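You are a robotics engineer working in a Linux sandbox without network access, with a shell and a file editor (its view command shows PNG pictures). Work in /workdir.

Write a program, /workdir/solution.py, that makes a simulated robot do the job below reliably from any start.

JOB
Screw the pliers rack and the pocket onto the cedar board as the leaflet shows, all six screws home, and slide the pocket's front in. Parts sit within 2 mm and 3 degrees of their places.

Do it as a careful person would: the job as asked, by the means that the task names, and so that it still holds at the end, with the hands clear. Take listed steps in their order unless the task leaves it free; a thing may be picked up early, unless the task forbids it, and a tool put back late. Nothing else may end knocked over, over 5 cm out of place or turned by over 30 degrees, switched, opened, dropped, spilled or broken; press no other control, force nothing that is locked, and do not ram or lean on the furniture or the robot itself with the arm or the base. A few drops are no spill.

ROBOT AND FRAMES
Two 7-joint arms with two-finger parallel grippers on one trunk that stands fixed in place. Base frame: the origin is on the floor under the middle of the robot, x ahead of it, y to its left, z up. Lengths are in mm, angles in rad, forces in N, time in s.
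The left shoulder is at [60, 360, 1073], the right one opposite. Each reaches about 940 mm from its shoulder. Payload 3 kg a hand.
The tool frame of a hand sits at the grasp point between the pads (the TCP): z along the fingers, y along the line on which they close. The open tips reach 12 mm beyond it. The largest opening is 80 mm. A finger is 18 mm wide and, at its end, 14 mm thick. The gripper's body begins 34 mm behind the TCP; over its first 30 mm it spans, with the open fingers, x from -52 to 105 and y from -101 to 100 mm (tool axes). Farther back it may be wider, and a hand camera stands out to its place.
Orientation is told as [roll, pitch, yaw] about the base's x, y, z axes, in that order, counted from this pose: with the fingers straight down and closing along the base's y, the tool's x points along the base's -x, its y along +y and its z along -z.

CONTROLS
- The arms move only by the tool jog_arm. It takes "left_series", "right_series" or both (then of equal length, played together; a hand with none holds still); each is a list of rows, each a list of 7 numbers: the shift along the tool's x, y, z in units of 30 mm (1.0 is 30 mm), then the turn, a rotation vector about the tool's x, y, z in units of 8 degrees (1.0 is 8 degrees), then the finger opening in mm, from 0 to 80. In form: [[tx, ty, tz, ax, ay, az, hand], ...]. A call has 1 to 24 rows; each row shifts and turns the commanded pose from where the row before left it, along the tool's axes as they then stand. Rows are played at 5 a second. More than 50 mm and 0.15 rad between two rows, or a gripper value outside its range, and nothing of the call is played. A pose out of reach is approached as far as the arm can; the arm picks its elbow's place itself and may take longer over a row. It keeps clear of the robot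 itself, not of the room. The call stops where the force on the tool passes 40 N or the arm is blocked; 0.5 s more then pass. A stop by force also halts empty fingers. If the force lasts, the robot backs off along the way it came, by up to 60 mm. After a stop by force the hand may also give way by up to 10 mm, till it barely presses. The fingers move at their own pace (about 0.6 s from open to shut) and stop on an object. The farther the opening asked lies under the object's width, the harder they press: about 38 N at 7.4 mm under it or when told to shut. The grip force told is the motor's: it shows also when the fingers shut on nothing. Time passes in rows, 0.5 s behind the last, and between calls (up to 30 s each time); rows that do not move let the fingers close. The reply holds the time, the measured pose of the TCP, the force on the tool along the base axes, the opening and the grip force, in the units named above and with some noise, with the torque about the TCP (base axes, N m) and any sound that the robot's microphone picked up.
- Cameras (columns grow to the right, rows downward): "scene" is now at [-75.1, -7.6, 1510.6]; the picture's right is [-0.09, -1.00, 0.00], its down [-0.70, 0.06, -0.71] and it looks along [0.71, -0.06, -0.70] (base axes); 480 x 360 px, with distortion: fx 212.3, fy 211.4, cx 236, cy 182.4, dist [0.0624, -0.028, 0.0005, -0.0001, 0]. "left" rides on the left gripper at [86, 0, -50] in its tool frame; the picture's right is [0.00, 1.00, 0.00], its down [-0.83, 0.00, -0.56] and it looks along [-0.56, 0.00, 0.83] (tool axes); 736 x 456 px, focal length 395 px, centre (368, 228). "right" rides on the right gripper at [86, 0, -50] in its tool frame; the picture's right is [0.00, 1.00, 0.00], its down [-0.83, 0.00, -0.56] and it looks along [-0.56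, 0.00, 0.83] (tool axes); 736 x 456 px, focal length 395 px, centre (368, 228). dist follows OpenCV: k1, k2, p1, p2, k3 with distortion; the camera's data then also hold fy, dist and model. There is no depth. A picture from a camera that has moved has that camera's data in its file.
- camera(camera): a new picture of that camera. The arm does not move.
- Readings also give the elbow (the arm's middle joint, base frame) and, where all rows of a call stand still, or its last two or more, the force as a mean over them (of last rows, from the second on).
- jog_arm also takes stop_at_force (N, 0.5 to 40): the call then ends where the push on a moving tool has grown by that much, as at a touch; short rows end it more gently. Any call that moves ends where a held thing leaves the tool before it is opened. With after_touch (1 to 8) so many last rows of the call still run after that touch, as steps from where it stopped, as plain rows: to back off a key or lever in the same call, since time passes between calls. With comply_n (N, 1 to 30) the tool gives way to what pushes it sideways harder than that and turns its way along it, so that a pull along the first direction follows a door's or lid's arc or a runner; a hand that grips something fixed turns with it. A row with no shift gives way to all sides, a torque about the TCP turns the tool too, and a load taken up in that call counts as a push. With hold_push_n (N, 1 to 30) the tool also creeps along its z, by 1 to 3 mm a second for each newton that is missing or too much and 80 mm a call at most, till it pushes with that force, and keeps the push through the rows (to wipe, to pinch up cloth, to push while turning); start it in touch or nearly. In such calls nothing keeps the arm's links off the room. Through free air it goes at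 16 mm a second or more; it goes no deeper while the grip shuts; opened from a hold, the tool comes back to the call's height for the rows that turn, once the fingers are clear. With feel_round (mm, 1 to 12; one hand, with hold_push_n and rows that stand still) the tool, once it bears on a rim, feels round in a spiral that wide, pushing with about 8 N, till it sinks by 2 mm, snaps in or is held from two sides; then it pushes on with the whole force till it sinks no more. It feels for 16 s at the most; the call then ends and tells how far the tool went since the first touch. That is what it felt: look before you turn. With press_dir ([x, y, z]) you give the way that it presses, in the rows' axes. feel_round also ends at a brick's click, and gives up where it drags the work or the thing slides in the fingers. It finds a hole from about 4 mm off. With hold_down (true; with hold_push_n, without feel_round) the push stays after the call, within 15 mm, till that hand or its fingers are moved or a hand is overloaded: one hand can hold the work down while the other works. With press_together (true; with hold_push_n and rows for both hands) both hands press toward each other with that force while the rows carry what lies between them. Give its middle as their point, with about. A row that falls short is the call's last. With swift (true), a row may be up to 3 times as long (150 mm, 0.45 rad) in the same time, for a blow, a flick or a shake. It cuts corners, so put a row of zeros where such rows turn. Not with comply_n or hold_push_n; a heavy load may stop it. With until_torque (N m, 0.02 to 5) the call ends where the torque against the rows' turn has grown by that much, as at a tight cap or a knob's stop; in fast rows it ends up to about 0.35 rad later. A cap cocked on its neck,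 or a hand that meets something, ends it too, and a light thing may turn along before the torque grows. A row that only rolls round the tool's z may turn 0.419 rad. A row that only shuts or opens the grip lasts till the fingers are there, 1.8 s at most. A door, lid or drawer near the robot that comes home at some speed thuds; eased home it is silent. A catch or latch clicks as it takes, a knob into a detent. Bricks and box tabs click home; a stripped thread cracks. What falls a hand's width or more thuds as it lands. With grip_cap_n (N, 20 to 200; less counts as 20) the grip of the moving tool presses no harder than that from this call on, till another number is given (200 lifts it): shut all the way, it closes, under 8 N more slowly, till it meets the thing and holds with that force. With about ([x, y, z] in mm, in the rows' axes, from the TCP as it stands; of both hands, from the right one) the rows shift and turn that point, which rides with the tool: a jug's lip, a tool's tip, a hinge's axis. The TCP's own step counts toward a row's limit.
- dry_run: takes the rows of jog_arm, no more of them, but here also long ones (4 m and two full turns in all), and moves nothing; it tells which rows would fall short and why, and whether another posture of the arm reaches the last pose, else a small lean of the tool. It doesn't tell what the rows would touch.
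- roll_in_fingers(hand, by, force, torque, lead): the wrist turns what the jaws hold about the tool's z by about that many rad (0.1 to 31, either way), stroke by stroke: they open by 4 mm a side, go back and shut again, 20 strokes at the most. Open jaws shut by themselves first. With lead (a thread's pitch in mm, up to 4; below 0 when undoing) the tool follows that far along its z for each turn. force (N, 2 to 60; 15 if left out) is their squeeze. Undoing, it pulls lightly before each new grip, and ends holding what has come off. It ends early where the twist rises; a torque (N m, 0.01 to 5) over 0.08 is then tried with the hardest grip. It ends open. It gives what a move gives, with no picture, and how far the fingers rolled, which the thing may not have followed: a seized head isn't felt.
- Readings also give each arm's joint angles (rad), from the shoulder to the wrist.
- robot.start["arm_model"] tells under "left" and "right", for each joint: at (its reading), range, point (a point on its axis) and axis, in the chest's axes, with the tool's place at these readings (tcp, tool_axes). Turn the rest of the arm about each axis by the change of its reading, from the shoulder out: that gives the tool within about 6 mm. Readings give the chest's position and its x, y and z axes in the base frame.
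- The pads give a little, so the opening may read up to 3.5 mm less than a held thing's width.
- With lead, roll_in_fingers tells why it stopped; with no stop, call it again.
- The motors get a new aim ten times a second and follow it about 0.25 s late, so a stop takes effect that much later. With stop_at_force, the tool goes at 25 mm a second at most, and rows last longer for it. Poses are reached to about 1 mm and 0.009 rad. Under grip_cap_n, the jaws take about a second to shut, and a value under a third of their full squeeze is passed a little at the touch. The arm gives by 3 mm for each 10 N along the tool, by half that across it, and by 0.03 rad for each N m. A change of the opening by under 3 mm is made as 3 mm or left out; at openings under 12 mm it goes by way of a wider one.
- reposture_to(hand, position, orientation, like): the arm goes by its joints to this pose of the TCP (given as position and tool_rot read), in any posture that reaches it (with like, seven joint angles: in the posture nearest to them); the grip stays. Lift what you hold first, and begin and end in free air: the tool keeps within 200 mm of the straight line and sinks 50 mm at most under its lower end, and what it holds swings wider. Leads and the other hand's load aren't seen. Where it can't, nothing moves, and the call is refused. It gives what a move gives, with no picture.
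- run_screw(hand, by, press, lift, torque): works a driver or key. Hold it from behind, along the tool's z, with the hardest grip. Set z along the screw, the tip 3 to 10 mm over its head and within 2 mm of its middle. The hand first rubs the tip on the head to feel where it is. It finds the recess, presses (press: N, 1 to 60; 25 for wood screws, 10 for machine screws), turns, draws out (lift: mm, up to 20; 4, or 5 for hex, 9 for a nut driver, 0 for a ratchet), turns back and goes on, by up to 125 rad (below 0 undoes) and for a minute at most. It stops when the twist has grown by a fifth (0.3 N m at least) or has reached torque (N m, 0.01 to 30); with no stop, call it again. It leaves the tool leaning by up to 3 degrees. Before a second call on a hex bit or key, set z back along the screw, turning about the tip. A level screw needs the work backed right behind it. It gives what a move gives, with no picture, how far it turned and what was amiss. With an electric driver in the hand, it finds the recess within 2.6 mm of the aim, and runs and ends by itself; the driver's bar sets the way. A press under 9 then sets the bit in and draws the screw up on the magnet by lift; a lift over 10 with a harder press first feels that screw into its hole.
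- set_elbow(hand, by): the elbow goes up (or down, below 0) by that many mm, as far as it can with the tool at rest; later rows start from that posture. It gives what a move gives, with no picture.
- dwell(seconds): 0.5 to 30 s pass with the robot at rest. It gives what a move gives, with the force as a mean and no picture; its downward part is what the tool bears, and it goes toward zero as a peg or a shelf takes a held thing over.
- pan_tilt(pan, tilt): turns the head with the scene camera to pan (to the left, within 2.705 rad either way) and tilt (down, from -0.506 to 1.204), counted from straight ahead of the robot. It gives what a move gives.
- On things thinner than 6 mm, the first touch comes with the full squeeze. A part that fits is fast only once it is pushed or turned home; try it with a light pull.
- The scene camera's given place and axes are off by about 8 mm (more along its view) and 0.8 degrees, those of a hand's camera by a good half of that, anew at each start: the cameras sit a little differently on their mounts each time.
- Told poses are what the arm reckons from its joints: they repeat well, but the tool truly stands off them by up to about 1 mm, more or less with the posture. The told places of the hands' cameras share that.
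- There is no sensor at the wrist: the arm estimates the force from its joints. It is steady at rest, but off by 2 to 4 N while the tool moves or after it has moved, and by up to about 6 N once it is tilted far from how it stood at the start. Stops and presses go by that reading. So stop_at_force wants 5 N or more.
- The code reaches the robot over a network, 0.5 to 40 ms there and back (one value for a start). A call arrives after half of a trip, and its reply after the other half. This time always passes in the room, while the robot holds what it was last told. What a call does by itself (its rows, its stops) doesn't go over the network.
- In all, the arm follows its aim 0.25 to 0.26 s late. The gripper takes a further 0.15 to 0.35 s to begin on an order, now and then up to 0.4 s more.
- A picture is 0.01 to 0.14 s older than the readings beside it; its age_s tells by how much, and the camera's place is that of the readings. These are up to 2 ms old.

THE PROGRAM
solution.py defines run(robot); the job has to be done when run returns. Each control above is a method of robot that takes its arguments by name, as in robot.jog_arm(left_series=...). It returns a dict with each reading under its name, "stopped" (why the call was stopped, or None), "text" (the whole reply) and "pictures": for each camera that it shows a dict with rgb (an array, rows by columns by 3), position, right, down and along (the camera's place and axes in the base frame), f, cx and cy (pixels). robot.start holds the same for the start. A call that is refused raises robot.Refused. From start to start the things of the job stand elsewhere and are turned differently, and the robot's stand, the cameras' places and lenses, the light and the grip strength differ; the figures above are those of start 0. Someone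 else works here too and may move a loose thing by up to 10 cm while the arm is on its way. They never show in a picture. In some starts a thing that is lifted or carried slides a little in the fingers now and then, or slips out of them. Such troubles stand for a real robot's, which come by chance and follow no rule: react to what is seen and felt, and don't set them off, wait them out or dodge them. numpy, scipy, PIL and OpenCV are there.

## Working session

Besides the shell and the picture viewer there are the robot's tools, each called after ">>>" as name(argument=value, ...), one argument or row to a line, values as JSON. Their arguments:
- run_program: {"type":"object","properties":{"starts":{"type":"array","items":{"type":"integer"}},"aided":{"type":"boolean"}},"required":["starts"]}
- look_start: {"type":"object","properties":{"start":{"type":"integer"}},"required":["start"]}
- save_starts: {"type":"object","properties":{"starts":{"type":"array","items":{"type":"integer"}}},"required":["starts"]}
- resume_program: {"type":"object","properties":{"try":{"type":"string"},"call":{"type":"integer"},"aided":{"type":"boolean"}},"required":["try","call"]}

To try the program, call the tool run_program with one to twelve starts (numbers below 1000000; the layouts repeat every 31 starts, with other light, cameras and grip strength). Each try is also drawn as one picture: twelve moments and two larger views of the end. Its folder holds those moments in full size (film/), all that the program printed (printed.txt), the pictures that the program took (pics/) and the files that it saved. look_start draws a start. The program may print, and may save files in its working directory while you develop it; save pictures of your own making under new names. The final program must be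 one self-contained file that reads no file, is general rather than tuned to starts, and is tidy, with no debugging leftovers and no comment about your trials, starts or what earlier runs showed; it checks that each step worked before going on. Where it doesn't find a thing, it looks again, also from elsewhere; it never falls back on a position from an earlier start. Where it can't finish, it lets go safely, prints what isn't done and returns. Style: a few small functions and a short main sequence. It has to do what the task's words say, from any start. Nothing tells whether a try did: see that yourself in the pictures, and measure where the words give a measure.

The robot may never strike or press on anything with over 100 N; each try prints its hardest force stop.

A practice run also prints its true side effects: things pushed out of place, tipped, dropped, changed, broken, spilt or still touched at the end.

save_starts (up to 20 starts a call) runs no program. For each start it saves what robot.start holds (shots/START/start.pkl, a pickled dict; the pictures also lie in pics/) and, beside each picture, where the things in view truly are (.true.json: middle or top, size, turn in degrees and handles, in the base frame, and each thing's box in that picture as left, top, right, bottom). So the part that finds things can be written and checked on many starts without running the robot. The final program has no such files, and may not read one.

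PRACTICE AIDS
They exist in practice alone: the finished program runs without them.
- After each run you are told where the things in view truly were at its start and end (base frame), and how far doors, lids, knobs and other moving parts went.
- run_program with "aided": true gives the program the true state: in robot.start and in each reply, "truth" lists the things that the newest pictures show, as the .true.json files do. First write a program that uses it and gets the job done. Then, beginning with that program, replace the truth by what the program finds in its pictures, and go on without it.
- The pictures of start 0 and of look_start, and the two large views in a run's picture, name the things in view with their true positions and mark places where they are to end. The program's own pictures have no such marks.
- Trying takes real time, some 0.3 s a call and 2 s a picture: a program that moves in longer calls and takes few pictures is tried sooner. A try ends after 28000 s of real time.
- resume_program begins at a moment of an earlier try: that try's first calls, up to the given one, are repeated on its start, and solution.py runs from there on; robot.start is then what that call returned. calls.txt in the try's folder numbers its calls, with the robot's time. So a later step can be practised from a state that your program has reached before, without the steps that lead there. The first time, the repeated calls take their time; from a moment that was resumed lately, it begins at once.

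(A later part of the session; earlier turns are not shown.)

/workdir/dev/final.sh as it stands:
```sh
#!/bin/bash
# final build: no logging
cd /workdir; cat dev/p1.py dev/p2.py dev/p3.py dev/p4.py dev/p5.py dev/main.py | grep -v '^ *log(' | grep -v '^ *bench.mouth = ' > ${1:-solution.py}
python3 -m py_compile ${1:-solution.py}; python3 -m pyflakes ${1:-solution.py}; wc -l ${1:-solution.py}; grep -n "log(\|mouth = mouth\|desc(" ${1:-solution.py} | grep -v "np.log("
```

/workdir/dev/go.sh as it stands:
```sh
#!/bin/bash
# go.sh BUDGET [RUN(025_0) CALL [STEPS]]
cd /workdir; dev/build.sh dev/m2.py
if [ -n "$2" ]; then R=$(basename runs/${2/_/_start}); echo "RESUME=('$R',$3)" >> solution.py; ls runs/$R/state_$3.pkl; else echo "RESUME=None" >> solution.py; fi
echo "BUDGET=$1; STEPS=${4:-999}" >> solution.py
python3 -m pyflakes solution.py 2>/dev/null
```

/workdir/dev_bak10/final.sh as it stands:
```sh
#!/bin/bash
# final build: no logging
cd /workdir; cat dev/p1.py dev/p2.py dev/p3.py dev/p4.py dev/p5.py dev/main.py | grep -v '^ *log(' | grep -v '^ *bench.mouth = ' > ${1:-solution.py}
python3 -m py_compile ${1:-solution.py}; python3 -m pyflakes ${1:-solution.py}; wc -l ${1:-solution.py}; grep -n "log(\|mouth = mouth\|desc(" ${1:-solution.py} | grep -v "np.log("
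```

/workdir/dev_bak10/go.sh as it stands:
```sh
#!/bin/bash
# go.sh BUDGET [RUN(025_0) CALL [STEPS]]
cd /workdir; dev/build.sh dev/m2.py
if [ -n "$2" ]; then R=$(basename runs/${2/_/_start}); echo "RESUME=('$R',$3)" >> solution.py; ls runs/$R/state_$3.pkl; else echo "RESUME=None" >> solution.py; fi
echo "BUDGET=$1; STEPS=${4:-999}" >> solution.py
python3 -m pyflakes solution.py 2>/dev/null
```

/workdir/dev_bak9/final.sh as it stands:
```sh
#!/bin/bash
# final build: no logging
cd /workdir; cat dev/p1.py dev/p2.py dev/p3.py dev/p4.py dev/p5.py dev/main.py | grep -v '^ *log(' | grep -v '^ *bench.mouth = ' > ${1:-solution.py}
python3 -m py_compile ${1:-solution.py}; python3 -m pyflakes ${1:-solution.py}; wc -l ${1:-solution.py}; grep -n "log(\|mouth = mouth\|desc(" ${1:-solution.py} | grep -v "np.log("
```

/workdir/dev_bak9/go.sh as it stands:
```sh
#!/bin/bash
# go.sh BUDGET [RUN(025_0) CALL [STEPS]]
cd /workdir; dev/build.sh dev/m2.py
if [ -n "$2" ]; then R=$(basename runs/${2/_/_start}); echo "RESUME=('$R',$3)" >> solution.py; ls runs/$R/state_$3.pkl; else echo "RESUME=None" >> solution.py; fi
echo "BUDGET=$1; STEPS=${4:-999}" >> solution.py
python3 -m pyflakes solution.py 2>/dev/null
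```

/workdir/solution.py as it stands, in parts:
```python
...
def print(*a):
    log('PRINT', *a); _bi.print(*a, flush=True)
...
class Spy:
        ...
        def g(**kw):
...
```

```bash
cd /workdir; cp -r dev dev_bak11; dev/final.sh 2>&1 | tail -8
cat > dev/lint.py <<'E'
import ast, sys, builtins
src = open(sys.argv[1] if len(sys.argv) > 1 else '/workdir/solution.py').read(); tree = ast.parse(src)
loads = {n.id for n in ast.walk(tree) if isinstance(n, ast.Name) and isinstance(n.ctx, ast.Load)}
attrs = {n.attr for n in ast.walk(tree) if isinstance(n, ast.Attribute) and isinstance(n.ctx, ast.Load)}
top = set()
for n in tree.body:
    if isinstance(n, (ast.FunctionDef, ast.ClassDef)): top.add(n.name)
    elif isinstance(n, (ast.Import, ast.ImportFrom)): top |= {(a.asname or a.name) for a in n.names}
    else: top |= {m.id for m in ast.walk(n) if isinstance(m, ast.Name) and isinstance(m.ctx, ast.Store)}
print('unused top', top - loads - {'run'})
print('unused attrs', {n.attr for n in ast.walk(tree) if isinstance(n, ast.Attribute) and isinstance(n.ctx, ast.Store)} - attrs)
for c in tree.body:
    fs = [c] if isinstance(c, ast.FunctionDef) else [f for f in c.body if isinstance(f, ast.FunctionDef)] if isinstance(c, ast.ClassDef) else []
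    for f in fs:
        if f is not c and f.name not in attrs and not f.name.startswith('__'): print('unused method', f.name)
        st = {m.id for m in ast.walk(f) if isinstance(m, ast.Name) and isinstance(m.ctx, ast.Store)} | {a.arg for a in ast.walk(f) if isinstance(a, ast.arg)} | {g.name for g in ast.walk(f) if isinstance(g, ast.FunctionDef) and g is not f} | {h.name for h in ast.walk(f) if isinstance(h, ast.ExceptHandler) and h.name}
        ld = {m.id for m in ast.walk(f) if isinstance(m, ast.Name) and isinstance(m.ctx, ast.Load)}
        if st - ld - {'_', 'self'}: print('unused local', f.name, st - ld - {'_'})
        und = ld - st - top - set(dir(builtins))
        if und: print('UNDEFINED', f.name, und)
for i, l in enumerate(src.splitlines(), 1):
    if len(l) > 120: print('long', i, len(l))
E
python3 dev/lint.py
```

```text
python3.13: No module named pyflakes
1591 solution.py
unused top set()
unused attrs set()
long 136 123
long 288 121
long 650 122
long 727 125
long 756 121
long 768 124
long 1044 121
long 1107 123
long 1113 122
long 1125 122
long 1300 125
long 1383 126
long 1390 121
long 1516 121
```

>>> run_program(
  starts=[213,216,217,218,219,220,221,222,223,224],
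)

```text
start 213: the program ran to its end; ended at 315 s after 192 calls; force stops 0; side effects: none; picture: runs/060_start213/film.png
truly, at the start (base frame, mm): cedar board middle [783.0, -74.0, 749.0], turned -93.0 degrees; walnut spacer middle [720.0, 173.0, 750.0], turned -174.0 degrees; walnut spacer middle [612.0, 279.0, 750.0], turned 154.0 degrees; pliers bar middle [596.0, 17.0, 747.0], turned -81.0 degrees; grooved cherry block middle [857.0, 201.0, 750.0], turned -150.0 degrees; grooved cherry block middle [934.0, 216.0, 750.0], turned 0.0 degrees; pocket front middle [773.0, 366.0, 750.0], turned -90.0 degrees; wood screw middle [593.0, -337.0, 761.0], turned -59.0 degrees; wood screw middle [608.0, -363.0, 761.0], turned -59.0 degrees; wood screw middle [624.0, -389.0, 761.0], turned -59.0 degrees; wood screw middle [619.0, -322.0, 761.0], turned -59.0 degrees; wood screw middle [634.0, -347.0, 761.0], turned -59.0 degrees; wood screw middle [650.0, -373.0, 761.0], turned -59.0 degrees; screw stand middle [621.0, -355.0, 754.0], turned -59.0 degrees; electric cross screwdriver middle [885.0, -368.0, 899.0], turned -105.0 degrees; cross screwdriver middle [865.0, -449.0, 841.0], turned -105.0 degrees
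truly, at the end (base frame, mm): cedar board middle [783.0, -74.0, 749.0], turned -93.0 degrees; walnut spacer middle [720.0, 173.0, 750.0], turned -174.0 degrees; walnut spacer middle [612.0, 279.0, 750.0], turned 154.0 degrees; pliers bar middle [605.0, 19.0, 752.0], turned -79.0 degrees; grooved cherry block middle [857.0, 201.0, 750.0], turned -150.0 degrees; grooved cherry block middle [934.0, 216.0, 750.0], turned 0.0 degrees; pocket front middle [773.0, 366.0, 750.0], turned -90.0 degrees; wood screw middle [593.0, -337.0, 761.0], turned -59.0 degrees; wood screw middle [608.0, -363.0, 761.0], turned -59.0 degrees; wood screw middle [624.0, -389.0, 761.0], turned -59.0 degrees; wood screw middle [619.0, -322.0, 761.0], turned -59.0 degrees; wood screw middle [634.0, -347.0, 761.0], turned -59.0 degrees; wood screw middle [650.0, -373.0, 761.0], turned -59.0 degrees; screw stand middle [621.0, -355.0, 754.0], turned -59.0 degrees; cross screwdriver middle [865.0, -449.0, 841.0], turned -105.0 degrees; electric cross screwdriver middle [885.0, -368.0, 899.0], turned -105.0 degrees
truly, parts that move: way bar (green end pushed in: it drives in; red: o slides from -5 (shut) to 5 (open) mm: 5 at the start, 5 to 5 on the way, 5 at the end; electric cross screwdriver shaft turns from 0 (shut) to 360 (open) degrees: 0 at the start, 0 to 0 on the way, 0 at the end
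Trying to get ready: stopped in row 6 (left hand): the held thing left the tool.
Trying to get ready: the pliers bar is not where it should be.
Trying to get ready: the pliers bar is not where it should be.
Trying to get ready: the pliers bar is not where it should be.
Trying to get ready: the pliers bar is not where it should be.
Trying to get ready: the pliers bar is not where it should be.
Trying to get ready: the pliers bar is not where it should be.
Trying to get ready: the pliers bar is not where it should be.
Trying to get ready: the pliers bar is not where it should be.
Trying to get ready: the pliers bar is not where it should be.
Trying to get ready: the pliers bar is not where it should be.
Trying to get ready: the pliers bar is not where it should be.
Trying to get ready: the pliers bar is not where it should be.
Trying to get ready: the pliers bar is not where it should be.
Not done: place the left spacer
Not done: drive a screw of the left spacer
Not done: place the right spacer
Not done: drive a screw of the right spacer
Not done: place the bar
Not done: start a screw of the bar
Not done: drive a screw of the bar
Not done: drive a screw of the bar
Not done: place the left block
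Not done: drive a screw of the left block
Not done: place the right block
Not done: drive a screw of the right block
Not done: fetch the front
Not done: set the front into the grooves
Not done: push the front home

start 216: the program ran to its end; ended at 889 s after 567 calls; force stops 0; side effects: none; picture: runs/060_start216/film.png
truly, at the start (base frame, mm): cedar board middle [818.0, -130.0, 749.0], turned -95.0 degrees; walnut spacer middle [721.0, 152.0, 750.0], turned -154.0 degrees; walnut spacer middle [586.0, 148.0, 750.0], turned 176.0 degrees; pliers bar middle [618.0, -120.0, 747.0], turned -105.0 degrees; grooved cherry block middle [870.0, 154.0, 750.0], turned 149.0 degrees; grooved cherry block middle [884.0, 223.0, 750.0], turned 19.0 degrees; pocket front middle [741.0, 329.0, 750.0], turned -110.0 degrees; wood screw middle [643.0, -294.0, 761.0], turned -86.0 degrees; wood screw middle [645.0, -324.0, 761.0], turned -86.0 degrees; wood screw middle [647.0, -354.0, 761.0], turned -86.0 degrees; wood screw middle [673.0, -292.0, 761.0], turned -86.0 degrees; wood screw middle [675.0, -322.0, 761.0], turned -86.0 degrees; wood screw middle [677.0, -352.0, 761.0], turned -86.0 degrees; screw stand middle [660.0, -323.0, 754.0], turned -86.0 degrees; cross screwdriver middle [792.0, -491.0, 841.0], turned -128.0 degrees; electric cross screwdriver middle [842.0, -424.0, 899.0], turned -128.0 degrees
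truly, at the end (base frame, mm): cedar board middle [663.0, 12.0, 749.0], turned -97.0 degrees; walnut spacer middle [663.0, 17.0, 766.0], turned 173.0 degrees; walnut spacer middle [680.0, 156.0, 766.0], turned 173.0 degrees; pliers bar middle [652.0, 89.0, 783.0], turned 83.0 degrees; grooved cherry block middle [655.0, -54.0, 766.0], turned 172.0 degrees; grooved cherry block middle [645.0, -133.0, 766.0], turned -8.0 degrees; pocket front middle [655.0, -94.0, 775.0], turned -97.0 degrees; wood screw middle [655.0, -54.0, 760.0], turned -160.0 degrees; wood screw middle [683.0, 14.0, 760.0], turned 81.0 degrees; wood screw middle [645.0, -133.0, 760.0], turned 139.0 degrees; cross screwdriver middle [792.0, -491.0, 841.0], turned -128.0 degrees; electric cross screwdriver middle [842.0, -423.0, 899.0], turned -127.0 degrees; way bar (green end pushed in: it drives in; red: o middle [839.0, -421.0, 848.0], slid to 5.0 (shut -5.0, open 5.0); screw stand middle [660.0, -323.0, 754.0], turned -86.0 degrees; tool block middle [818.0, -459.0, 775.0], turned -128.0 degrees; electric cross screwdriver shaft middle [844.0, -425.0, 795.0], turned to -17127.6 degrees (shut 0.0, open 360.0)
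truly, parts that move: way bar (green end pushed in: it drives in; red: o slides from -5 (shut) to 5 (open) mm: 5 at the start, 5 to 5 on the way, 5 at the end; electric cross screwdriver shaft turns from 0 (shut) to 360 (open) degrees: 0 at the start, -17127.6 to 0 on the way, -17127.6 at the end

start 217: the program ran to its end; ended at 1095 s after 698 calls; force stops 0; side effects: none; picture: runs/060_start217/film.png
truly, at the start (base frame, mm): cedar board middle [776.0, -88.0, 749.0], turned -78.0 degrees; walnut spacer middle [646.0, 144.0, 750.0], turned -168.0 degrees; walnut spacer middle [652.0, 246.0, 750.0], turned -154.0 degrees; pliers bar middle [597.0, -123.0, 747.0], turned -110.0 degrees; grooved cherry block middle [914.0, 144.0, 750.0], turned 165.0 degrees; grooved cherry block middle [764.0, 198.0, 750.0], turned 14.0 degrees; pocket front middle [833.0, 323.0, 750.0], turned -112.0 degrees; wood screw middle [745.0, -325.0, 761.0], turned -78.0 degrees; wood screw middle [751.0, -355.0, 761.0], turned -78.0 degrees; wood screw middle [757.0, -384.0, 761.0], turned -78.0 degrees; wood screw middle [774.0, -319.0, 761.0], turned -78.0 degrees; wood screw middle [780.0, -348.0, 761.0], turned -78.0 degrees; wood screw middle [786.0, -378.0, 761.0], turned -78.0 degrees; screw stand middle [765.0, -352.0, 754.0], turned -78.0 degrees; electric cross screwdriver middle [900.0, -391.0, 899.0], turned -95.0 degrees; way bar (green end pushed in: it drives in; red: o middle [896.0, -391.0, 848.0], slid to 5.0 (shut -5.0, open 5.0)
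truly, at the end (base frame, mm): cedar board middle [632.0, 15.0, 749.0], turned -79.0 degrees; walnut spacer middle [631.0, 20.0, 766.0], turned -170.0 degrees; walnut spacer middle [605.0, 157.0, 766.0], turned -169.0 degrees; pliers bar middle [598.0, 85.0, 783.0], turned -80.0 degrees; grooved cherry block middle [644.0, -50.0, 766.0], turned -170.0 degrees; grooved cherry block middle [659.0, -129.0, 766.0], turned 10.0 degrees; pocket front middle [656.0, -88.0, 775.0], turned -79.0 degrees; wood screw middle [625.0, 161.0, 760.0], turned -179.0 degrees; wood screw middle [585.0, 154.0, 774.0], turned 133.0 degrees; wood screw middle [644.0, -50.0, 760.0], turned -31.0 degrees; wood screw middle [650.0, 24.0, 760.0], turned -96.0 degrees; wood screw middle [611.0, 16.0, 774.0], turned 120.0 degrees; wood screw middle [658.0, -129.0, 760.0], turned -133.0 degrees; electric cross screwdriver middle [900.0, -391.0, 899.0], turned -95.0 degrees; screw stand middle [754.0, -350.0, 754.0], turned -77.0 degrees; cross screwdriver middle [894.0, -474.0, 841.0], turned -95.0 degrees
truly, parts that move: way bar (green end pushed in: it drives in; red: o slides from -5 (shut) to 5 (open) mm: 5 at the start, 5 to 5 on the way, 5 at the end; electric cross screwdriver shaft turns from 0 (shut) to 360 (open) degrees: 0 at the start, -14796.5 to 0 on the way, -14796.5 at the end
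Trying to place the left block: the grooved block is not where it should be.
Trying to push the front home: the board is not seen under the front.
Trying to push the front home: the board is not seen under the front.
Trying to push the front home: the front is not home.
Trying to push the front home: the board is not seen under the front.
Trying to push the front home: the board is not seen under the front.
Trying to push the front home: the board is not seen under the front.
Trying to push the front home: the board is not seen under the front.
Trying to push the front home: the board is not seen under the front.
Trying to push the front home: the board is not seen under the front.
Trying to push the front home: the front is not home.
Trying to push the front home: the board is not seen under the front.
Trying to push the front home: the board is not seen under the front.

start 218: the program ran to its end; ended at 755 s after 479 calls; force stops 0; side effects: none; picture: runs/060_start218/film.png
truly, at the start (base frame, mm): cedar board middle [805.0, -62.0, 749.0], turned -75.0 degrees; walnut spacer middle [619.0, 209.0, 750.0], turned 174.0 degrees; walnut spacer middle [651.0, 310.0, 750.0], turned 167.0 degrees; pliers bar middle [610.0, -64.0, 747.0], turned -61.0 degrees; grooved cherry block middle [920.0, 215.0, 750.0], turned -176.0 degrees; grooved cherry block middle [752.0, 275.0, 750.0], turned 36.0 degrees; pocket front middle [881.0, 375.0, 750.0], turned -146.0 degrees; wood screw middle [570.0, -234.0, 761.0], turned -104.0 degrees; wood screw middle [562.0, -263.0, 761.0], turned -104.0 degrees; wood screw middle [555.0, -292.0, 761.0], turned -104.0 degrees; wood screw middle [599.0, -241.0, 761.0], turned -104.0 degrees; wood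 screw middle [591.0, -270.0, 761.0], turned -104.0 degrees; wood screw middle [584.0, -300.0, 761.0], turned -104.0 degrees; screw stand middle [576.0, -267.0, 754.0], turned -104.0 degrees; electric cross screwdriver middle [811.0, -373.0, 899.0], turned -69.0 degrees; way bar (green end pushed in: it drives in; red: o middle [806.0, -374.0, 848.0], slid to 5.0 (shut -5.0, open 5.0)
truly, at the end (base frame, mm): cedar board middle [648.0, 29.0, 749.0], turned -79.0 degrees; walnut spacer middle [647.0, 34.0, 766.0], turned -169.0 degrees; walnut spacer middle [621.0, 172.0, 766.0], turned -170.0 degrees; pliers bar middle [614.0, 99.0, 783.0], turned -79.0 degrees; grooved cherry block middle [660.0, -36.0, 766.0], turned -170.0 degrees; grooved cherry block middle [675.0, -115.0, 766.0], turned 9.0 degrees; pocket front middle [672.0, -74.0, 775.0], turned -79.0 degrees; wood screw middle [666.0, 37.0, 760.0], turned 125.0 degrees; wood screw middle [660.0, -36.0, 760.0], turned 94.0 degrees; wood screw middle [674.0, -115.0, 760.0], turned 147.0 degrees; electric cross screwdriver middle [809.0, -373.0, 899.0], turned -69.0 degrees; way bar (green end pushed in: it drives in; red: o middle [805.0, -375.0, 848.0], slid to 5.0 (shut -5.0, open 5.0); cross screwdriver middle [841.0, -451.0, 841.0], turned -69.0 degrees; screw stand middle [574.0, -266.0, 754.0], turned -103.0 degrees; electric cross screwdriver shaft middle [811.0, -373.0, 795.0], turned to -14545.6 degrees (shut 0.0, open 360.0); tool block middle [826.0, -412.0, 775.0], turned -69.0 degrees
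truly, parts that move: way bar (green end pushed in: it drives in; red: o slides from -5 (shut) to 5 (open) mm: 5 at the start, 5 to 5 on the way, 5 at the end; electric cross screwdriver shaft turns from 0 (shut) to 360 (open) degrees: 0 at the start, -14545.6 to 0 on the way, -14545.6 at the end

start 219: the program ran to its end; ended at 737 s after 452 calls; force stops 0; side effects: none; picture: runs/060_start219/film.png
truly, at the start (base frame, mm): cedar board middle [775.0, 50.0, 749.0], turned -85.0 degrees; walnut spacer middle [635.0, 308.0, 750.0], turned 171.0 degrees; walnut spacer middle [628.0, 381.0, 750.0], turned -166.0 degrees; pliers bar middle [604.0, 122.0, 747.0], turned -102.0 degrees; grooved cherry block middle [839.0, 293.0, 750.0], turned 162.0 degrees; grooved cherry block middle [880.0, 387.0, 750.0], turned -25.0 degrees; pocket front middle [736.0, 446.0, 750.0], turned -130.0 degrees; wood screw middle [677.0, -222.0, 761.0], turned -111.0 degrees; wood screw middle [666.0, -250.0, 761.0], turned -111.0 degrees; wood screw middle [655.0, -278.0, 761.0], turned -111.0 degrees; wood screw middle [705.0, -233.0, 761.0], turned -111.0 degrees; wood screw middle [694.0, -261.0, 761.0], turned -111.0 degrees; wood screw middle [683.0, -289.0, 761.0], turned -111.0 degrees; screw stand middle [680.0, -255.0, 754.0], turned -111.0 degrees
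truly, at the end (base frame, mm): 
truly, parts that move: way bar (green end pushed in: it drives in; red: o slides from -5 (shut) to 5 (open) mm: 5 at the start, 5 to 5 on the way, 5 at the end; electric cross screwdriver shaft turns from 0 (shut) to 360 (open) degrees: 0 at the start, -14535.3 to 0 on the way, -14535.3 at the end

start 220: the program ran to its end; ended at 793 s after 506 calls; force stops 0; side effects: none; picture: runs/060_start220/film.png
truly, at the start (base frame, mm): cedar board middle [785.0, -80.0, 749.0], turned -95.0 degrees; walnut spacer middle [641.0, 41.0, 750.0], turned -167.0 degrees; walnut spacer middle [679.0, 185.0, 750.0], turned 152.0 degrees; pliers bar middle [594.0, -93.0, 747.0], turned -119.0 degrees; grooved cherry block middle [771.0, 159.0, 750.0], turned 159.0 degrees; grooved cherry block middle [745.0, 256.0, 750.0], turned -14.0 degrees; pocket front middle [666.0, 336.0, 750.0], turned 164.0 degrees; wood screw middle [687.0, -326.0, 761.0], turned -91.0 degrees; wood screw middle [686.0, -356.0, 761.0], turned -91.0 degrees; wood screw middle [686.0, -386.0, 761.0], turned -91.0 degrees; wood screw middle [717.0, -326.0, 761.0], turned -91.0 degrees; wood screw middle [716.0, -356.0, 761.0], turned -91.0 degrees; wood screw middle [716.0, -386.0, 761.0], turned -91.0 degrees; screw stand middle [701.0, -356.0, 754.0], turned -91.0 degrees; electric cross screwdriver middle [899.0, -369.0, 899.0], turned -97.0 degrees
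truly, at the end (base frame, mm): cedar board middle [668.0, -2.0, 749.0], turned -98.0 degrees; walnut spacer middle [669.0, 3.0, 766.0], turned 171.0 degrees; walnut spacer middle [690.0, 141.0, 766.0], turned 171.0 degrees; pliers bar middle [660.0, 75.0, 783.0], turned -99.0 degrees; grooved cherry block middle [659.0, -68.0, 766.0], turned 171.0 degrees; grooved cherry block middle [647.0, -147.0, 766.0], turned -9.0 degrees; pocket front middle [658.0, -108.0, 775.0], turned -99.0 degrees; wood screw middle [659.0, -68.0, 760.0], turned 143.0 degrees; wood screw middle [689.0, 0.0, 760.0], turned -170.0 degrees; wood screw middle [649.0, 6.0, 774.0], turned 39.0 degrees; wood screw middle [647.0, -147.0, 760.0], turned -155.0 degrees; screw stand middle [688.0, -356.0, 754.0], turned -89.0 degrees; electric cross screwdriver middle [898.0, -367.0, 899.0], turned -97.0 degrees; cross screwdriver middle [889.0, -452.0, 841.0], turned -97.0 degrees; way bar (green end pushed in: it drives in; red: o middle [894.0, -367.0, 848.0], slid to 5.0 (shut -5.0, open 5.0)
truly, parts that move: way bar (green end pushed in: it drives in; red: o slides from -5 (shut) to 5 (open) mm: 5 at the start, 5 to 5 on the way, 5 at the end; electric cross screwdriver shaft turns from 0 (shut) to 360 (open) degrees: 0 at the start, -14203.3 to 0 on the way, -14203.3 at the end

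start 221: the program ran to its end; ended at 760 s after 451 calls; force stops 0; side effects: none; picture: runs/060_start221/film.png
truly, at the start (base frame, mm): cedar board middle [783.0, -186.0, 749.0], turned -91.0 degrees; walnut spacer middle [615.0, 93.0, 750.0], turned -176.0 degrees; walnut spacer middle [645.0, 203.0, 750.0], turned 147.0 degrees; pliers bar middle [587.0, -143.0, 747.0], turned -81.0 degrees; grooved cherry block middle [830.0, 43.0, 750.0], turned -152.0 degrees; grooved cherry block middle [882.0, 195.0, 750.0], turned 21.0 degrees; pocket front middle [819.0, 277.0, 750.0], turned -120.0 degrees; wood screw middle [615.0, -292.0, 761.0], turned -111.0 degrees; wood screw middle [604.0, -320.0, 761.0], turned -111.0 degrees; wood screw middle [593.0, -348.0, 761.0], turned -111.0 degrees; wood screw middle [643.0, -303.0, 761.0], turned -111.0 degrees; wood screw middle [632.0, -331.0, 761.0], turned -111.0 degrees; wood screw middle [621.0, -359.0, 761.0], turned -111.0 degrees; screw stand middle [617.0, -326.0, 754.0], turned -111.0 degrees; electric cross screwdriver middle [839.0, -458.0, 899.0], turned -122.0 degrees; cross screwdriver middle [795.0, -529.0, 841.0], turned -122.0 degrees
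truly, at the end (base frame, mm): cedar board middle [651.0, -12.0, 749.0], turned -94.0 degrees; walnut spacer middle [652.0, -6.0, 766.0], turned 176.0 degrees; walnut spacer middle [661.0, 133.0, 766.0], turned 176.0 degrees; pliers bar middle [637.0, 65.0, 783.0], turned -94.0 degrees; grooved cherry block middle [800.0, 440.0, 750.0], turned 180.0 degrees; grooved cherry block middle [951.0, 201.0, 750.0], turned 19.0 degrees; pocket front middle [819.0, 277.0, 750.0], turned -120.0 degrees; wood screw middle [681.0, 132.0, 760.0], turned 169.0 degrees; wood screw middle [671.0, -8.0, 760.0], turned -75.0 degrees; wood screw middle [641.0, 135.0, 774.0], turned 135.0 degrees; wood screw middle [630.0, -331.0, 761.0], turned -110.0 degrees; wood screw middle [619.0, -359.0, 761.0], turned -110.0 degrees; cross screwdriver middle [795.0, -529.0, 841.0], turned -122.0 degrees; electric cross screwdriver middle [838.0, -457.0, 899.0], turned -123.0 degrees; screw stand middle [616.0, -326.0, 754.0], turned -110.0 degrees; way bar (green end pushed in: it drives in; red: o middle [835.0, -455.0, 848.0], slid to 5.0 (shut -5.0, open 5.0)
truly, parts that move: way bar (green end pushed in: it drives in; red: o slides from -5 (shut) to 5 (open) mm: 5 at the start, 5 to 5 on the way, 5 at the end; electric cross screwdriver shaft turns from 0 (shut) to 360 (open) degrees: 0 at the start, -10262.8 to 0 on the way, -10262.8 at the end
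Trying to place the left block: the grooved block is not where it should be.
Trying to place the left block: the left hand does not get to its place.
Trying to place the left block: the left hand does not get to its place.
Trying to place the left block: the left hand does not get to its place.
Trying to place the left block: the left hand does not get to its place.
Trying to place the left block: the left hand does not get to its place.
Trying to place the left block: the left hand does not get to its place.
Trying to place the left block: the left hand does not get to its place.
Trying to place the left block: the left hand does not get to its place.
Trying to place the left block: the left hand does not get to its place.
Trying to place the left block: the left hand does not get to its place.
Trying to place the left block: the left hand does not get to its place.
Trying to place the left block: the left hand does not get to its place.
Trying to place the left block: the left hand does not get to its place.
Not done: place the left block
Not done: drive a screw of the left block
Not done: place the right block
Not done: drive a screw of the right block
Not done: fetch the front
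Not done: set the front into the grooves
Not done: push the front home

start 222: the program ran to its end; ended at 1022 s after 649 calls; force stops 0; side effects: none; picture: runs/060_start222/film.png
truly, at the start (base frame, mm): cedar board middle [765.0, -72.0, 749.0], turned -92.0 degrees; walnut spacer middle [611.0, 148.0, 750.0], turned 164.0 degrees; walnut spacer middle [685.0, 261.0, 750.0], turned 166.0 degrees; pliers bar middle [641.0, -93.0, 747.0], turned -83.0 degrees; grooved cherry block middle [888.0, 138.0, 750.0], turned 160.0 degrees; grooved cherry block middle [736.0, 188.0, 750.0], turned 39.0 degrees; pocket front middle [791.0, 333.0, 750.0], turned -45.0 degrees; wood screw middle [588.0, -250.0, 761.0], turned -84.0 degrees; wood screw middle [591.0, -280.0, 761.0], turned -84.0 degrees; wood screw middle [594.0, -310.0, 761.0], turned -84.0 degrees; wood screw middle [618.0, -247.0, 761.0], turned -84.0 degrees; wood screw middle [621.0, -277.0, 761.0], turned -84.0 degrees; wood screw middle [624.0, -307.0, 761.0], turned -84.0 degrees; screw stand middle [606.0, -279.0, 754.0], turned -84.0 degrees; electric cross screwdriver middle [752.0, -381.0, 899.0], turned -72.0 degrees; way bar (green end pushed in: it drives in; red: o middle [747.0, -383.0, 848.0], slid to 5.0 (shut -5.0, open 5.0)
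truly, at the end (base frame, mm): 
truly, parts that move: way bar (green end pushed in: it drives in; red: o slides from -5 (shut) to 5 (open) mm: 5 at the start, 5 to 5 on the way, 5 at the end; electric cross screwdriver shaft turns from 0 (shut) to 360 (open) degrees: 0 at the start, -21583 to 0 on the way, -21583 at the end

start 223: the program ran to its end; ended at 826 s after 515 calls; force stops 0; side effects: none; picture: runs/060_start223/film.png
truly, at the start (base frame, mm): cedar board middle [806.0, -27.0, 749.0], turned -80.0 degrees; walnut spacer middle [672.0, 199.0, 750.0], turned -176.0 degrees; walnut spacer middle [576.0, 185.0, 750.0], turned 163.0 degrees; pliers bar middle [642.0, 34.0, 747.0], turned -81.0 degrees; grooved cherry block middle [813.0, 207.0, 750.0], turned 159.0 degrees; grooved cherry block middle [858.0, 281.0, 750.0], turned 31.0 degrees; pocket front middle [751.0, 372.0, 750.0], turned 110.0 degrees; wood screw middle [622.0, -327.0, 761.0], turned -105.0 degrees; wood screw middle [614.0, -356.0, 761.0], turned -105.0 degrees; wood screw middle [606.0, -385.0, 761.0], turned -105.0 degrees; wood screw middle [651.0, -335.0, 761.0], turned -105.0 degrees; wood screw middle [643.0, -364.0, 761.0], turned -105.0 degrees; wood screw middle [635.0, -393.0, 761.0], turned -105.0 degrees; screw stand middle [628.0, -360.0, 754.0], turned -105.0 degrees; electric cross screwdriver middle [825.0, -354.0, 899.0], turned -88.0 degrees; way bar (green end pushed in: it drives in; red: o middle [821.0, -354.0, 848.0], slid to 5.0 (shut -5.0, open 5.0)
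truly, at the end (base frame, mm): cedar board middle [657.0, 38.0, 749.0], turned -83.0 degrees; walnut spacer middle [656.0, 43.0, 766.0], turned -173.0 degrees; walnut spacer middle [639.0, 182.0, 766.0], turned -174.0 degrees; pliers bar middle [628.0, 110.0, 783.0], turned 97.0 degrees; grooved cherry block middle [665.0, -27.0, 766.0], turned -174.0 degrees; grooved cherry block middle [675.0, -107.0, 766.0], turned 6.0 degrees; pocket front middle [675.0, -67.0, 775.0], turned -82.0 degrees; wood screw middle [676.0, 46.0, 760.0], turned 33.0 degrees; wood screw middle [637.0, 41.0, 774.0], turned 57.0 degrees; wood screw middle [665.0, -27.0, 760.0], turned 55.0 degrees; wood screw middle [675.0, -107.0, 760.0], turned 69.0 degrees; electric cross screwdriver middle [829.0, -352.0, 899.0], turned -88.0 degrees; screw stand middle [612.0, -360.0, 754.0], turned -106.0 degrees; cross screwdriver middle [829.0, -437.0, 841.0], turned -88.0 degrees; way bar (green end pushed in: it drives in; red: o middle [822.0, -352.0, 849.0], slid to 5.0 (shut -5.0, open 5.0); electric cross screwdriver shaft middle [826.0, -353.0, 795.0], turned to -16214.0 degrees (shut 0.0, open 360.0)
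truly, parts that move: way bar (green end pushed in: it drives in; red: o slides from -5 (shut) to 5 (open) mm: 5 at the start, 5 to 5 on the way, 5 at the end; electric cross screwdriver shaft turns from 0 (shut) to 360 (open) degrees: 0 at the start, -16214 to 0 on the way, -16214 at the end

start 224: the program ran to its end; ended at 798 s after 494 calls; force stops 0; side effects: none; picture: runs/060_start224/film.png
truly, at the start (base frame, mm): cedar board middle [800.0, -36.0, 749.0], turned -107.0 degrees; walnut spacer middle [576.0, 98.0, 750.0], turned -143.0 degrees; walnut spacer middle [598.0, 196.0, 750.0], turned 167.0 degrees; pliers bar middle [598.0, -123.0, 747.0], turned -103.0 degrees; grooved cherry block middle [780.0, 196.0, 750.0], turned 173.0 degrees; grooved cherry block middle [873.0, 194.0, 750.0], turned -13.0 degrees; pocket front middle [857.0, 365.0, 750.0], turned 123.0 degrees; wood screw middle [702.0, -342.0, 761.0], turned -105.0 degrees; wood screw middle [694.0, -371.0, 761.0], turned -105.0 degrees; wood screw middle [687.0, -400.0, 761.0], turned -105.0 degrees; wood screw middle [731.0, -350.0, 761.0], turned -105.0 degrees; wood screw middle [723.0, -379.0, 761.0], turned -105.0 degrees; wood screw middle [716.0, -408.0, 761.0], turned -105.0 degrees; screw stand middle [708.0, -375.0, 754.0], turned -105.0 degrees; electric cross screwdriver middle [868.0, -350.0, 899.0], turned -90.0 degrees; way bar (green end pushed in: it drives in; red: o middle [863.0, -350.0, 848.0], slid to 5.0 (shut -5.0, open 5.0)
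truly, at the end (base frame, mm): 
truly, parts that move: way bar (green end pushed in: it drives in; red: o slides from -5 (shut) to 5 (open) mm: 5 at the start, 5 to 5 on the way, 5 at the end; electric cross screwdriver shaft turns from 0 (shut) to 360 (open) degrees: 0 at the start, -15549.1 to 0 on the way, -15549.1 at the end
```

View /workdir/runs/060_start213/film.png

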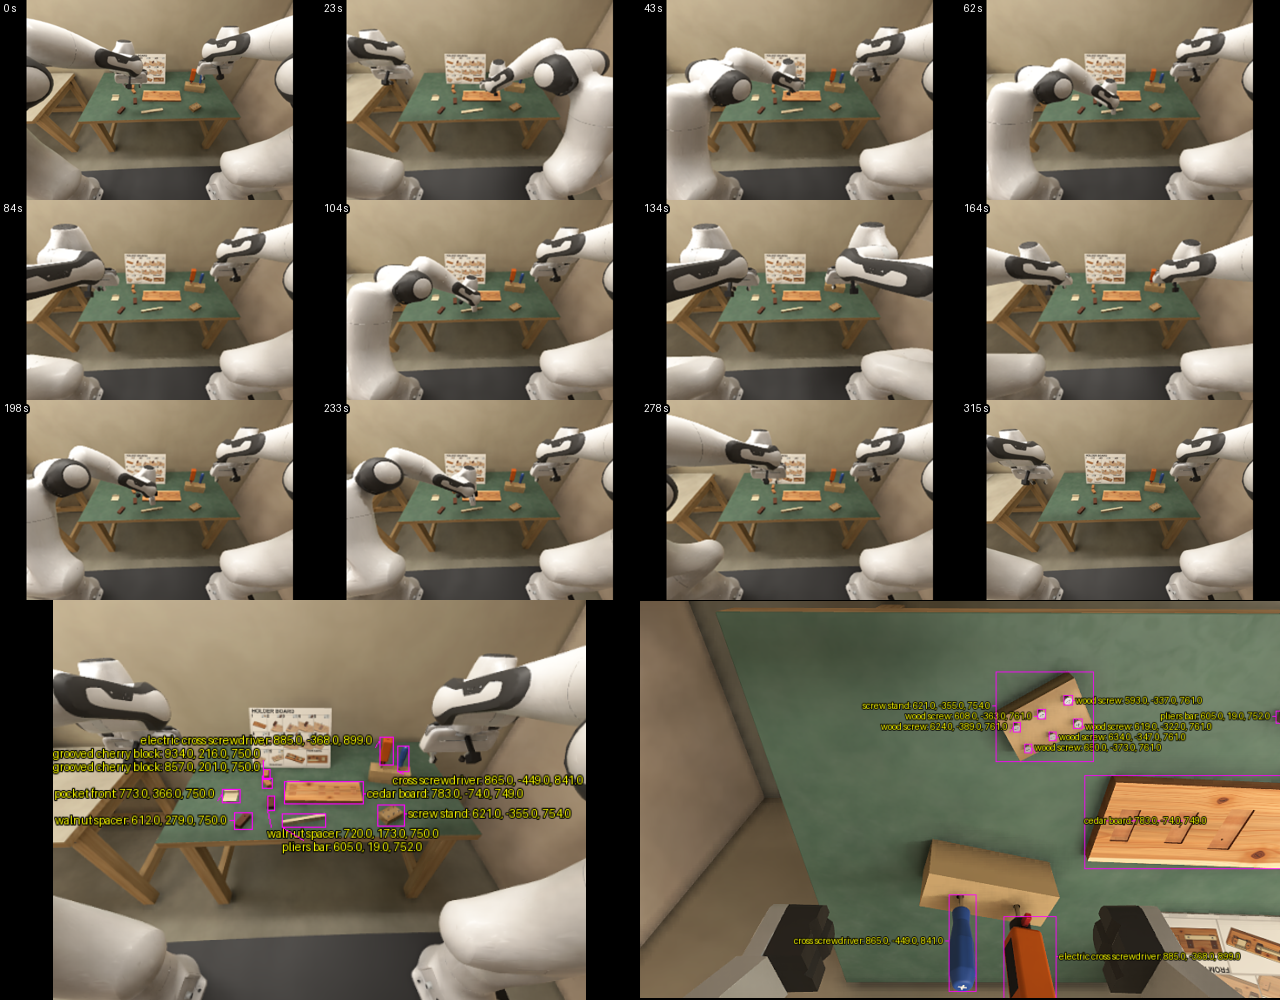

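```bash
cd /workdir; cat dev/lk.py; cat dev/m2.py; cat dev/build.sh; cat dev/endpics.py; ls runs/060_start213 runs/060_start213/pics | head -30; sed -n 28,60p runs/060_start213/calls.txt | cut -c1-160
```

```text
from t_drv import *
import re
def cams(run):
    """all camera calls: (file, side, call no, following log lines, opening)"""
    R=f'/workdir/runs/{run}/'; L=open(R+'trace.txt').read().split('\n')
    fs=sorted((f for f in glob.glob(R+'pics/*.png') if '/000_' not in f),key=lambda f:int(f.split('/')[-1].split('_')[0])); out=[]; op={'left':80,'right':80}; k=0
    for i,l in enumerate(L):
        m=re.match(r"  #(\d+) camera \{'camera': '(\w+)'",l)
        if m:
            fol=list(itertools.takewhile(lambda x:not x.startswith('  #'),L[i+1:i+30])); out.append((fs[k],m[2],int(m[1]),fol,op[m[2]])); k+=1
        elif l.startswith('  #'):
            sides=re.findall(r"'(left|right)':",l); os_=re.findall(r' o([\d.]+) g',l)
            for s,o in zip(sides,os_): op[s]=float(o)
    return out
_at={}
def tool_at(run,n,side):
    if run not in _at:
        last={}; at={}
        for l in open(f'/workdir/runs/{run}/trace.txt').read().split('\n'):
            m=re.match(r"  #(\d+) (\w+) (\{.*?\})",l)
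            if not m: continue
            sides=re.findall(r"'(left|right)'",m[3]); ps=re.findall(r'\| (\[.*?\]) (\[.*?\])',l)
            for s,(p,r) in zip(sides,ps): r=eval(r); last[s]=frame(*eval(p),r[2],r[1],r[0])@DOWN
            at[int(m[1])]=dict(last)
        _at[run]=at
    return _at[run][n][side]
def view_of(b,run,c):
    f,s,n,fol,o=c; a=getattr(b,s); p=loadpic(f); a.pose=tool_at(run,n,s).copy(); a.pose[:3,:3]=told_tool(p)[:3,:3]; a.opening=o; return View(p,a,b.things)
def state(run,n,after=False):
    R=f'/workdir/runs/{run}/'; sts=sorted(int(re.search(r'state_(\d+)',f)[1]) for f in glob.glob(R+'state_*.pkl'))
    return load_state(None,R+f'state_{min(s for s in sts if s>=n) if after else max(s for s in sts if s<n)}.pkl')
def pose_in(l):
    x=eval(re.search(r'\[.*?\]',l)[0]); return frame(*x[:3],np.radians(x[3]))
if __name__=='__main__':
    run=sys.argv[1].replace('_','_start'); ns=[int(a) for a in sys.argv[2:]]; ims=[]
    for f,s,n,fol,o in cams(run):
        if n in ns: ims.append(loadpic(f)['rgb']); print(n,f[-14:],fol[:2])
    mont(ims,'/workdir/pics/m.png',cols=2)


def run(robot):
    import traceback
    bench = load_state(robot, f'/workdir/runs/{RESUME[0]}/state_{RESUME[1]}.pkl') if RESUME else Bench(Spy(robot))
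    ready, setbacks = bool(RESUME) and bench.ready, 0
    try:
        for _ in range(STEPS):
            if setbacks >= BUDGET or not open_steps(bench) or beyond_repair(bench): break
            bench.ready = ready; save_state(bench)
            ready = attempt(bench, *open_steps(bench)[0]) if ready else attempt(bench, 'get ready', get_ready)
            setbacks += not ready
        bench.ready = ready; save_state(bench)
        if STEPS == 999: attempt(bench, 'clear the hands', clear_hands)
        for name, _, _ in open_steps(bench)[:1]:
            print('Not done:', name)
    except Exception as e:
        print('CRASH', traceback.format_exc()[-600:])
#!/bin/bash
# build.sh MAIN : development build with logging
cd /workdir; cat dev/p1.py dev/p2.py dev/p3.py dev/p4.py dev/p5.py dev/dbg.py $1 > solution.py 2>/dev/null; python3 -m py_compile solution.py
import glob,sys
from PIL import Image
ims=[]
for s in sys.argv[1:]:
    d='/workdir/runs/'+s.replace('_','_start')
    fs=sorted(glob.glob(d+'/pics/*.png'),key=lambda f:int(f.split('/')[-1].split('_')[0]))
    ims.append((Image.open(fs[-1]).convert('RGB').resize((420,260),Image.LANCZOS),Image.open(sorted(glob.glob(d+'/film/*.png'))[-1]).convert('RGB').crop((190,110,490,270)).resize((488,260),Image.LANCZOS)))
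c=2 if len(ims)>3 else 1; W=Image.new('RGB',(908*c,260*((len(ims)+c-1)//c)))
for i,(a,b) in enumerate(ims): W.paste(a,(908*(i%c),260*(i//c))); W.paste(b,(908*(i%c)+420,260*(i//c)))
W.save('/workdir/pics/m.png')
runs/060_start213:
calls.txt
film
film.png
pics
printed.txt
solution.py

runs/060_start213/pics:
000_left.json
000_left.png
000_right.json
000_right.png
000_scene.json
000_scene.png
004_left.json
004_left.png
005_right.json
005_right.png
008_left.json
008_left.png
009_right.json
009_right.png
013_right.json
013_right.png
015_right.json
015_right.png
018_right.json
018_right.png
020_right.json
28 46.3 s camera
29 49.4 s jog_arm
30 49.5 s camera
31 52.8 s jog_arm
32 52.8 s camera
33 52.8 s camera
34 56.2 s jog_arm
35 60.4 s jog_arm
36 60.4 s camera
37 61.8 s jog_arm
38 63.2 s jog_arm
39 64.7 s jog_arm
40 66.6 s jog_arm
41 66.6 s camera
42 68.4 s jog_arm
43 69.7 s jog_arm
44 71.6 s jog_arm
45 72.6 s jog_arm
46 76.2 s jog_arm
47 76.3 s camera
48 76.3 s camera
49 79.9 s jog_arm
50 79.9 s camera
51 80.0 s camera
52 84.2 s jog_arm
53 88.2 s jog_arm
54 88.2 s camera
55 90.4 s jog_arm
56 92.2 s jog_arm
57 93.1 s jog_arm
58 96.0 s jog_arm
59 96.0 s camera
60 96.1 s camera
```

```bash
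cd /workdir; cat dev/slips.py; cd dev; python3 slips.py 2>&1 | tail -50 | cut -c1-200; cd ..; dev/go.sh 3
```

```text
import re,glob,sys
# calls in which a held thing left the fingers (opening falls to ~0 with grip shut)
for f in sorted(glob.glob('/workdir/runs/%s*/trace.txt'%(sys.argv[1] if len(sys.argv)>1 else ''))):
    prev={}; L=open(f).read().split('\n'); held=None
    for i,l in enumerate(L):
        m=re.match(r"  #(\d+) (\w+) (\{.*?\}) t=(\S+)",l)
        if not m or m[2]=='camera': continue
        sides=re.findall(r"'(left|right)'",m[3]); ps=re.findall(r'\| (\[.*?\]) (\[.*?\]) F(\[.*?\]) T\[.*?\] o([\d.]+) g([\d.]+)',l)
        for s,(p,r,F,o,g) in zip(sides,ps):
            o,g=float(o),float(g)
            if s in prev and prev[s][0]>7 and prev[s][1]>15 and o<prev[s][0]-5 and g>5:
                print(f.split('/')[-2],'#'+m[1],m[3],s,'w',prev[s][0],'->',o,'from',prev[s][2],'to',p,r,'dt',round(float(m[4])-prev[s][3],1),'held since',round(float(m[4])-prev[s][4],1),re.findall(r'(?:stopped|sound|heard)[^\[]*',l))
            since=prev[s][4] if s in prev and prev[s][1]>15 and prev[s][0]>7 else float(m[4])
            prev[s]=(o,g,p,float(m[4]),since)
036_start125 #407 {'left': 14} left w 25.3 -> 0.0 from [753.9, 274.7, 797.4] to [738.6, 206.2, 849.7] [0.003, 0.002, 0.55] dt 1.3 held since 3.1 ['heard: thud stopped in row 4 (left hand): the held th
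036_start133 #114 {'left': 6} left w 23.4 -> 0.0 from [651.4, -31.5, 755.9] to [651.7, -30.7, 794.9] [-0.003, -0.005, -1.605] dt 1.6 held since 1.6 ['stopped in row 6 (left hand): the held thing left 
037_start127 #120 {'left': 6} left w 31.3 -> 0.0 from [640.0, 242.9, 757.2] to [639.8, 243.5, 797.0] [0.005, -0.003, -0.005] dt 1.7 held since 1.7 ['stopped in row 6 (left hand): the held thing left t
037_start131 #413 {'left': 21} left w 25.4 -> 0.0 from [800.7, 238.5, 798.1] to [763.5, 149.0, 827.7] [0.002, 0.0, -0.045] dt 1.6 held since 3.3 ['stopped in row 7 (left hand): the held thing left the
037_start137 #133 {'left': 6} left w 31.2 -> 0.0 from [661.6, 384.4, 758.7] to [660.4, 383.9, 798.6] [0.003, -0.005, 0.01] dt 1.7 held since 1.7 ['stopped in row 6 (left hand): the held thing left the
037_start137 #394 {'left': 6} left w 25.6 -> 0.0 from [741.0, 456.8, 758.7] to [741.5, 457.2, 793.4] [0.002, -0.002, -0.011] dt 1.3 held since 1.3 ['stopped in row 5 (left hand): the held thing left t
043_start161 #237 {'left': 6} left w 23.1 -> 0.0 from [641.1, 439.3, 755.3] to [640.9, 439.6, 795.2] [-0.002, -0.001, 1.574] dt 1.4 held since 1.4 ['stopped in row 6 (left hand): the held thing left t
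043_start164 #86 {'left': 16} left w 25.3 -> 0.0 from [829.9, 196.7, 798.8] to [800.0, 220.3, 826.7] [0.005, -0.055, 0.194] dt 1.4 held since 3.2 ['stopped in row 4 (left hand): the held thing left th
043_start169 #193 {'left': 6} left w 23.1 -> 0.0 from [580.7, 439.7, 754.8] to [579.5, 439.9, 789.5] [0.007, -0.007, 1.566] dt 1.4 held since 1.4 ['stopped in row 5 (left hand): the held thing left th
047_start168 #156 {'left': 13} left w 71.3 -> 0.0 from [757.0, 378.9, 813.3] to [758.9, 378.8, 838.7] [0.005, 0.209, -1.787] dt 1.8 held since 3.6 ['stopped in row 5 (left hand): the held thing left t
048_start169 #39 {'left': 6} left w 23.1 -> 0.0 from [620.5, -74.1, 755.3] to [620.8, -74.7, 795.1] [0.004, 0.002, -1.553] dt 2.0 held since 2.0 ['stopped in row 6 (left hand): the held thing left the
048_start180 #211 {'left': 20} left w 31.5 -> 0.0 from [600.1, 419.8, 797.6] to [632.6, 33.7, 815.1] [-0.002, -0.001, 0.073] dt 4.2 held since 6.0 ['stopped in row 20 (left hand): the held thing left 
048_start180 #496 {'left': 7} left w 24.9 -> 0.0 from [657.6, -141.3, 790.0] to [659.8, -142.5, 867.1] [-0.047, 0.199, 0.08] dt 1.7 held since 16.8 ['stopped in row 7 (left hand): the held thing left 
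049_start170 #116 {'left': 9} left w 31.3 -> 0.0 from [599.7, 239.2, 798.5] to [644.0, 202.1, 827.5] [-0.003, 0.002, -0.099] dt 1.4 held since 3.2 ['stopped in row 5 (left hand): the held thing left t
049_start175 #410 {'left': 6} left w 9.0 -> 0.0 from [883.0, 415.3, 760.4] to [882.7, 415.3, 796.7] [0.007, -0.198, 0.286] dt 1.5 held since 1.5 ['stopped in row 5 (left hand): the held thing left the
049_start179 #328 {'left': 24} left w 23.0 -> 0.0 from [561.4, 418.4, 795.0] to [598.5, 292.3, 829.3] [0.007, 0.0, 0.183] dt 3.0 held since 4.8 ['stopped in row 13 (left hand): the held thing left the
050_start160 #71 {'left': 6} left w 25.5 -> 0.0 from [736.5, 188.0, 757.4] to [736.3, 187.8, 794.9] [0.006, 0.004, 0.686] dt 1.3 held since 1.3 ['stopped in row 5 (left hand): the held thing left the 
050_start161 #186 {'right': 16} right w 41.9 -> 0.0 from [685.8, 22.4, 1040.0] to [599.6, -298.3, 1068.1] [0.0, -0.093, 0.235] dt 3.0 held since 48.3 ['heard: thud, thud, thud stopped in row 10 (right
050_start164 #236 {'left': 6} left w 23.2 -> 0.0 from [719.2, 422.2, 755.2] to [719.2, 421.9, 794.7] [-0.002, 0.0, 1.569] dt 1.7 held since 1.7 ['stopped in row 6 (left hand): the held thing left the 
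052_start187 #43 {'left': 24} left w 23.1 -> 0.0 from [610.6, -62.4, 795.5] to [659.6, 399.7, 796.0] [-0.002, -0.002, 0.0] dt 5.6 held since 7.4 ['stopped in row 24 (left hand): the held thing left th
052_start190 #309 {'left': 12} left w 25.3 -> 0.0 from [862.6, 188.4, 798.9] to [831.3, 193.7, 828.1] [-0.005, -0.208, 0.295] dt 1.1 held since 2.9 ['stopped in row 4 (left hand): the held thing left 
052_start199 #385 {'left': 24} left w 25.5 -> 0.0 from [740.0, 460.2, 798.3] to [718.7, 321.7, 827.9] [0.003, 0.0, -0.005] dt 1.9 held since 3.8 ['stopped in row 8 (left hand): the held thing left the
052_start202 #435 {'left': 21} left w 64.3 -> 0.0 from [836.7, 342.7, 798.1] to [831.4, 329.8, 827.9] [-0.002, -0.002, -1.522] dt 1.3 held since 3.2 ['stopped in row 3 (left hand): the held thing left
053_start194 #182 {'left': 24} left w 23.0 -> 0.0 from [601.0, 438.9, 795.0] to [605.8, 397.2, 828.4] [0.003, -0.001, 1.134] dt 1.5 held since 3.2 ['stopped in row 6 (left hand): the held thing left t
053_start195 #360 {'left': 20} left w 25.4 -> 0.0 from [719.9, 380.7, 798.1] to [708.3, 299.5, 827.4] [0.002, -0.003, 0.023] dt 1.5 held since 3.2 ['stopped in row 6 (left hand): the held thing left t
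053_start196 #318 {'left': 9} left w 25.2 -> 0.0 from [834.4, 221.8, 798.5] to [739.5, 241.2, 801.1] [0.005, -0.049, 0.0] dt 2.0 held since 3.8 ['stopped in row 8 (left hand): the held thing left the 
```

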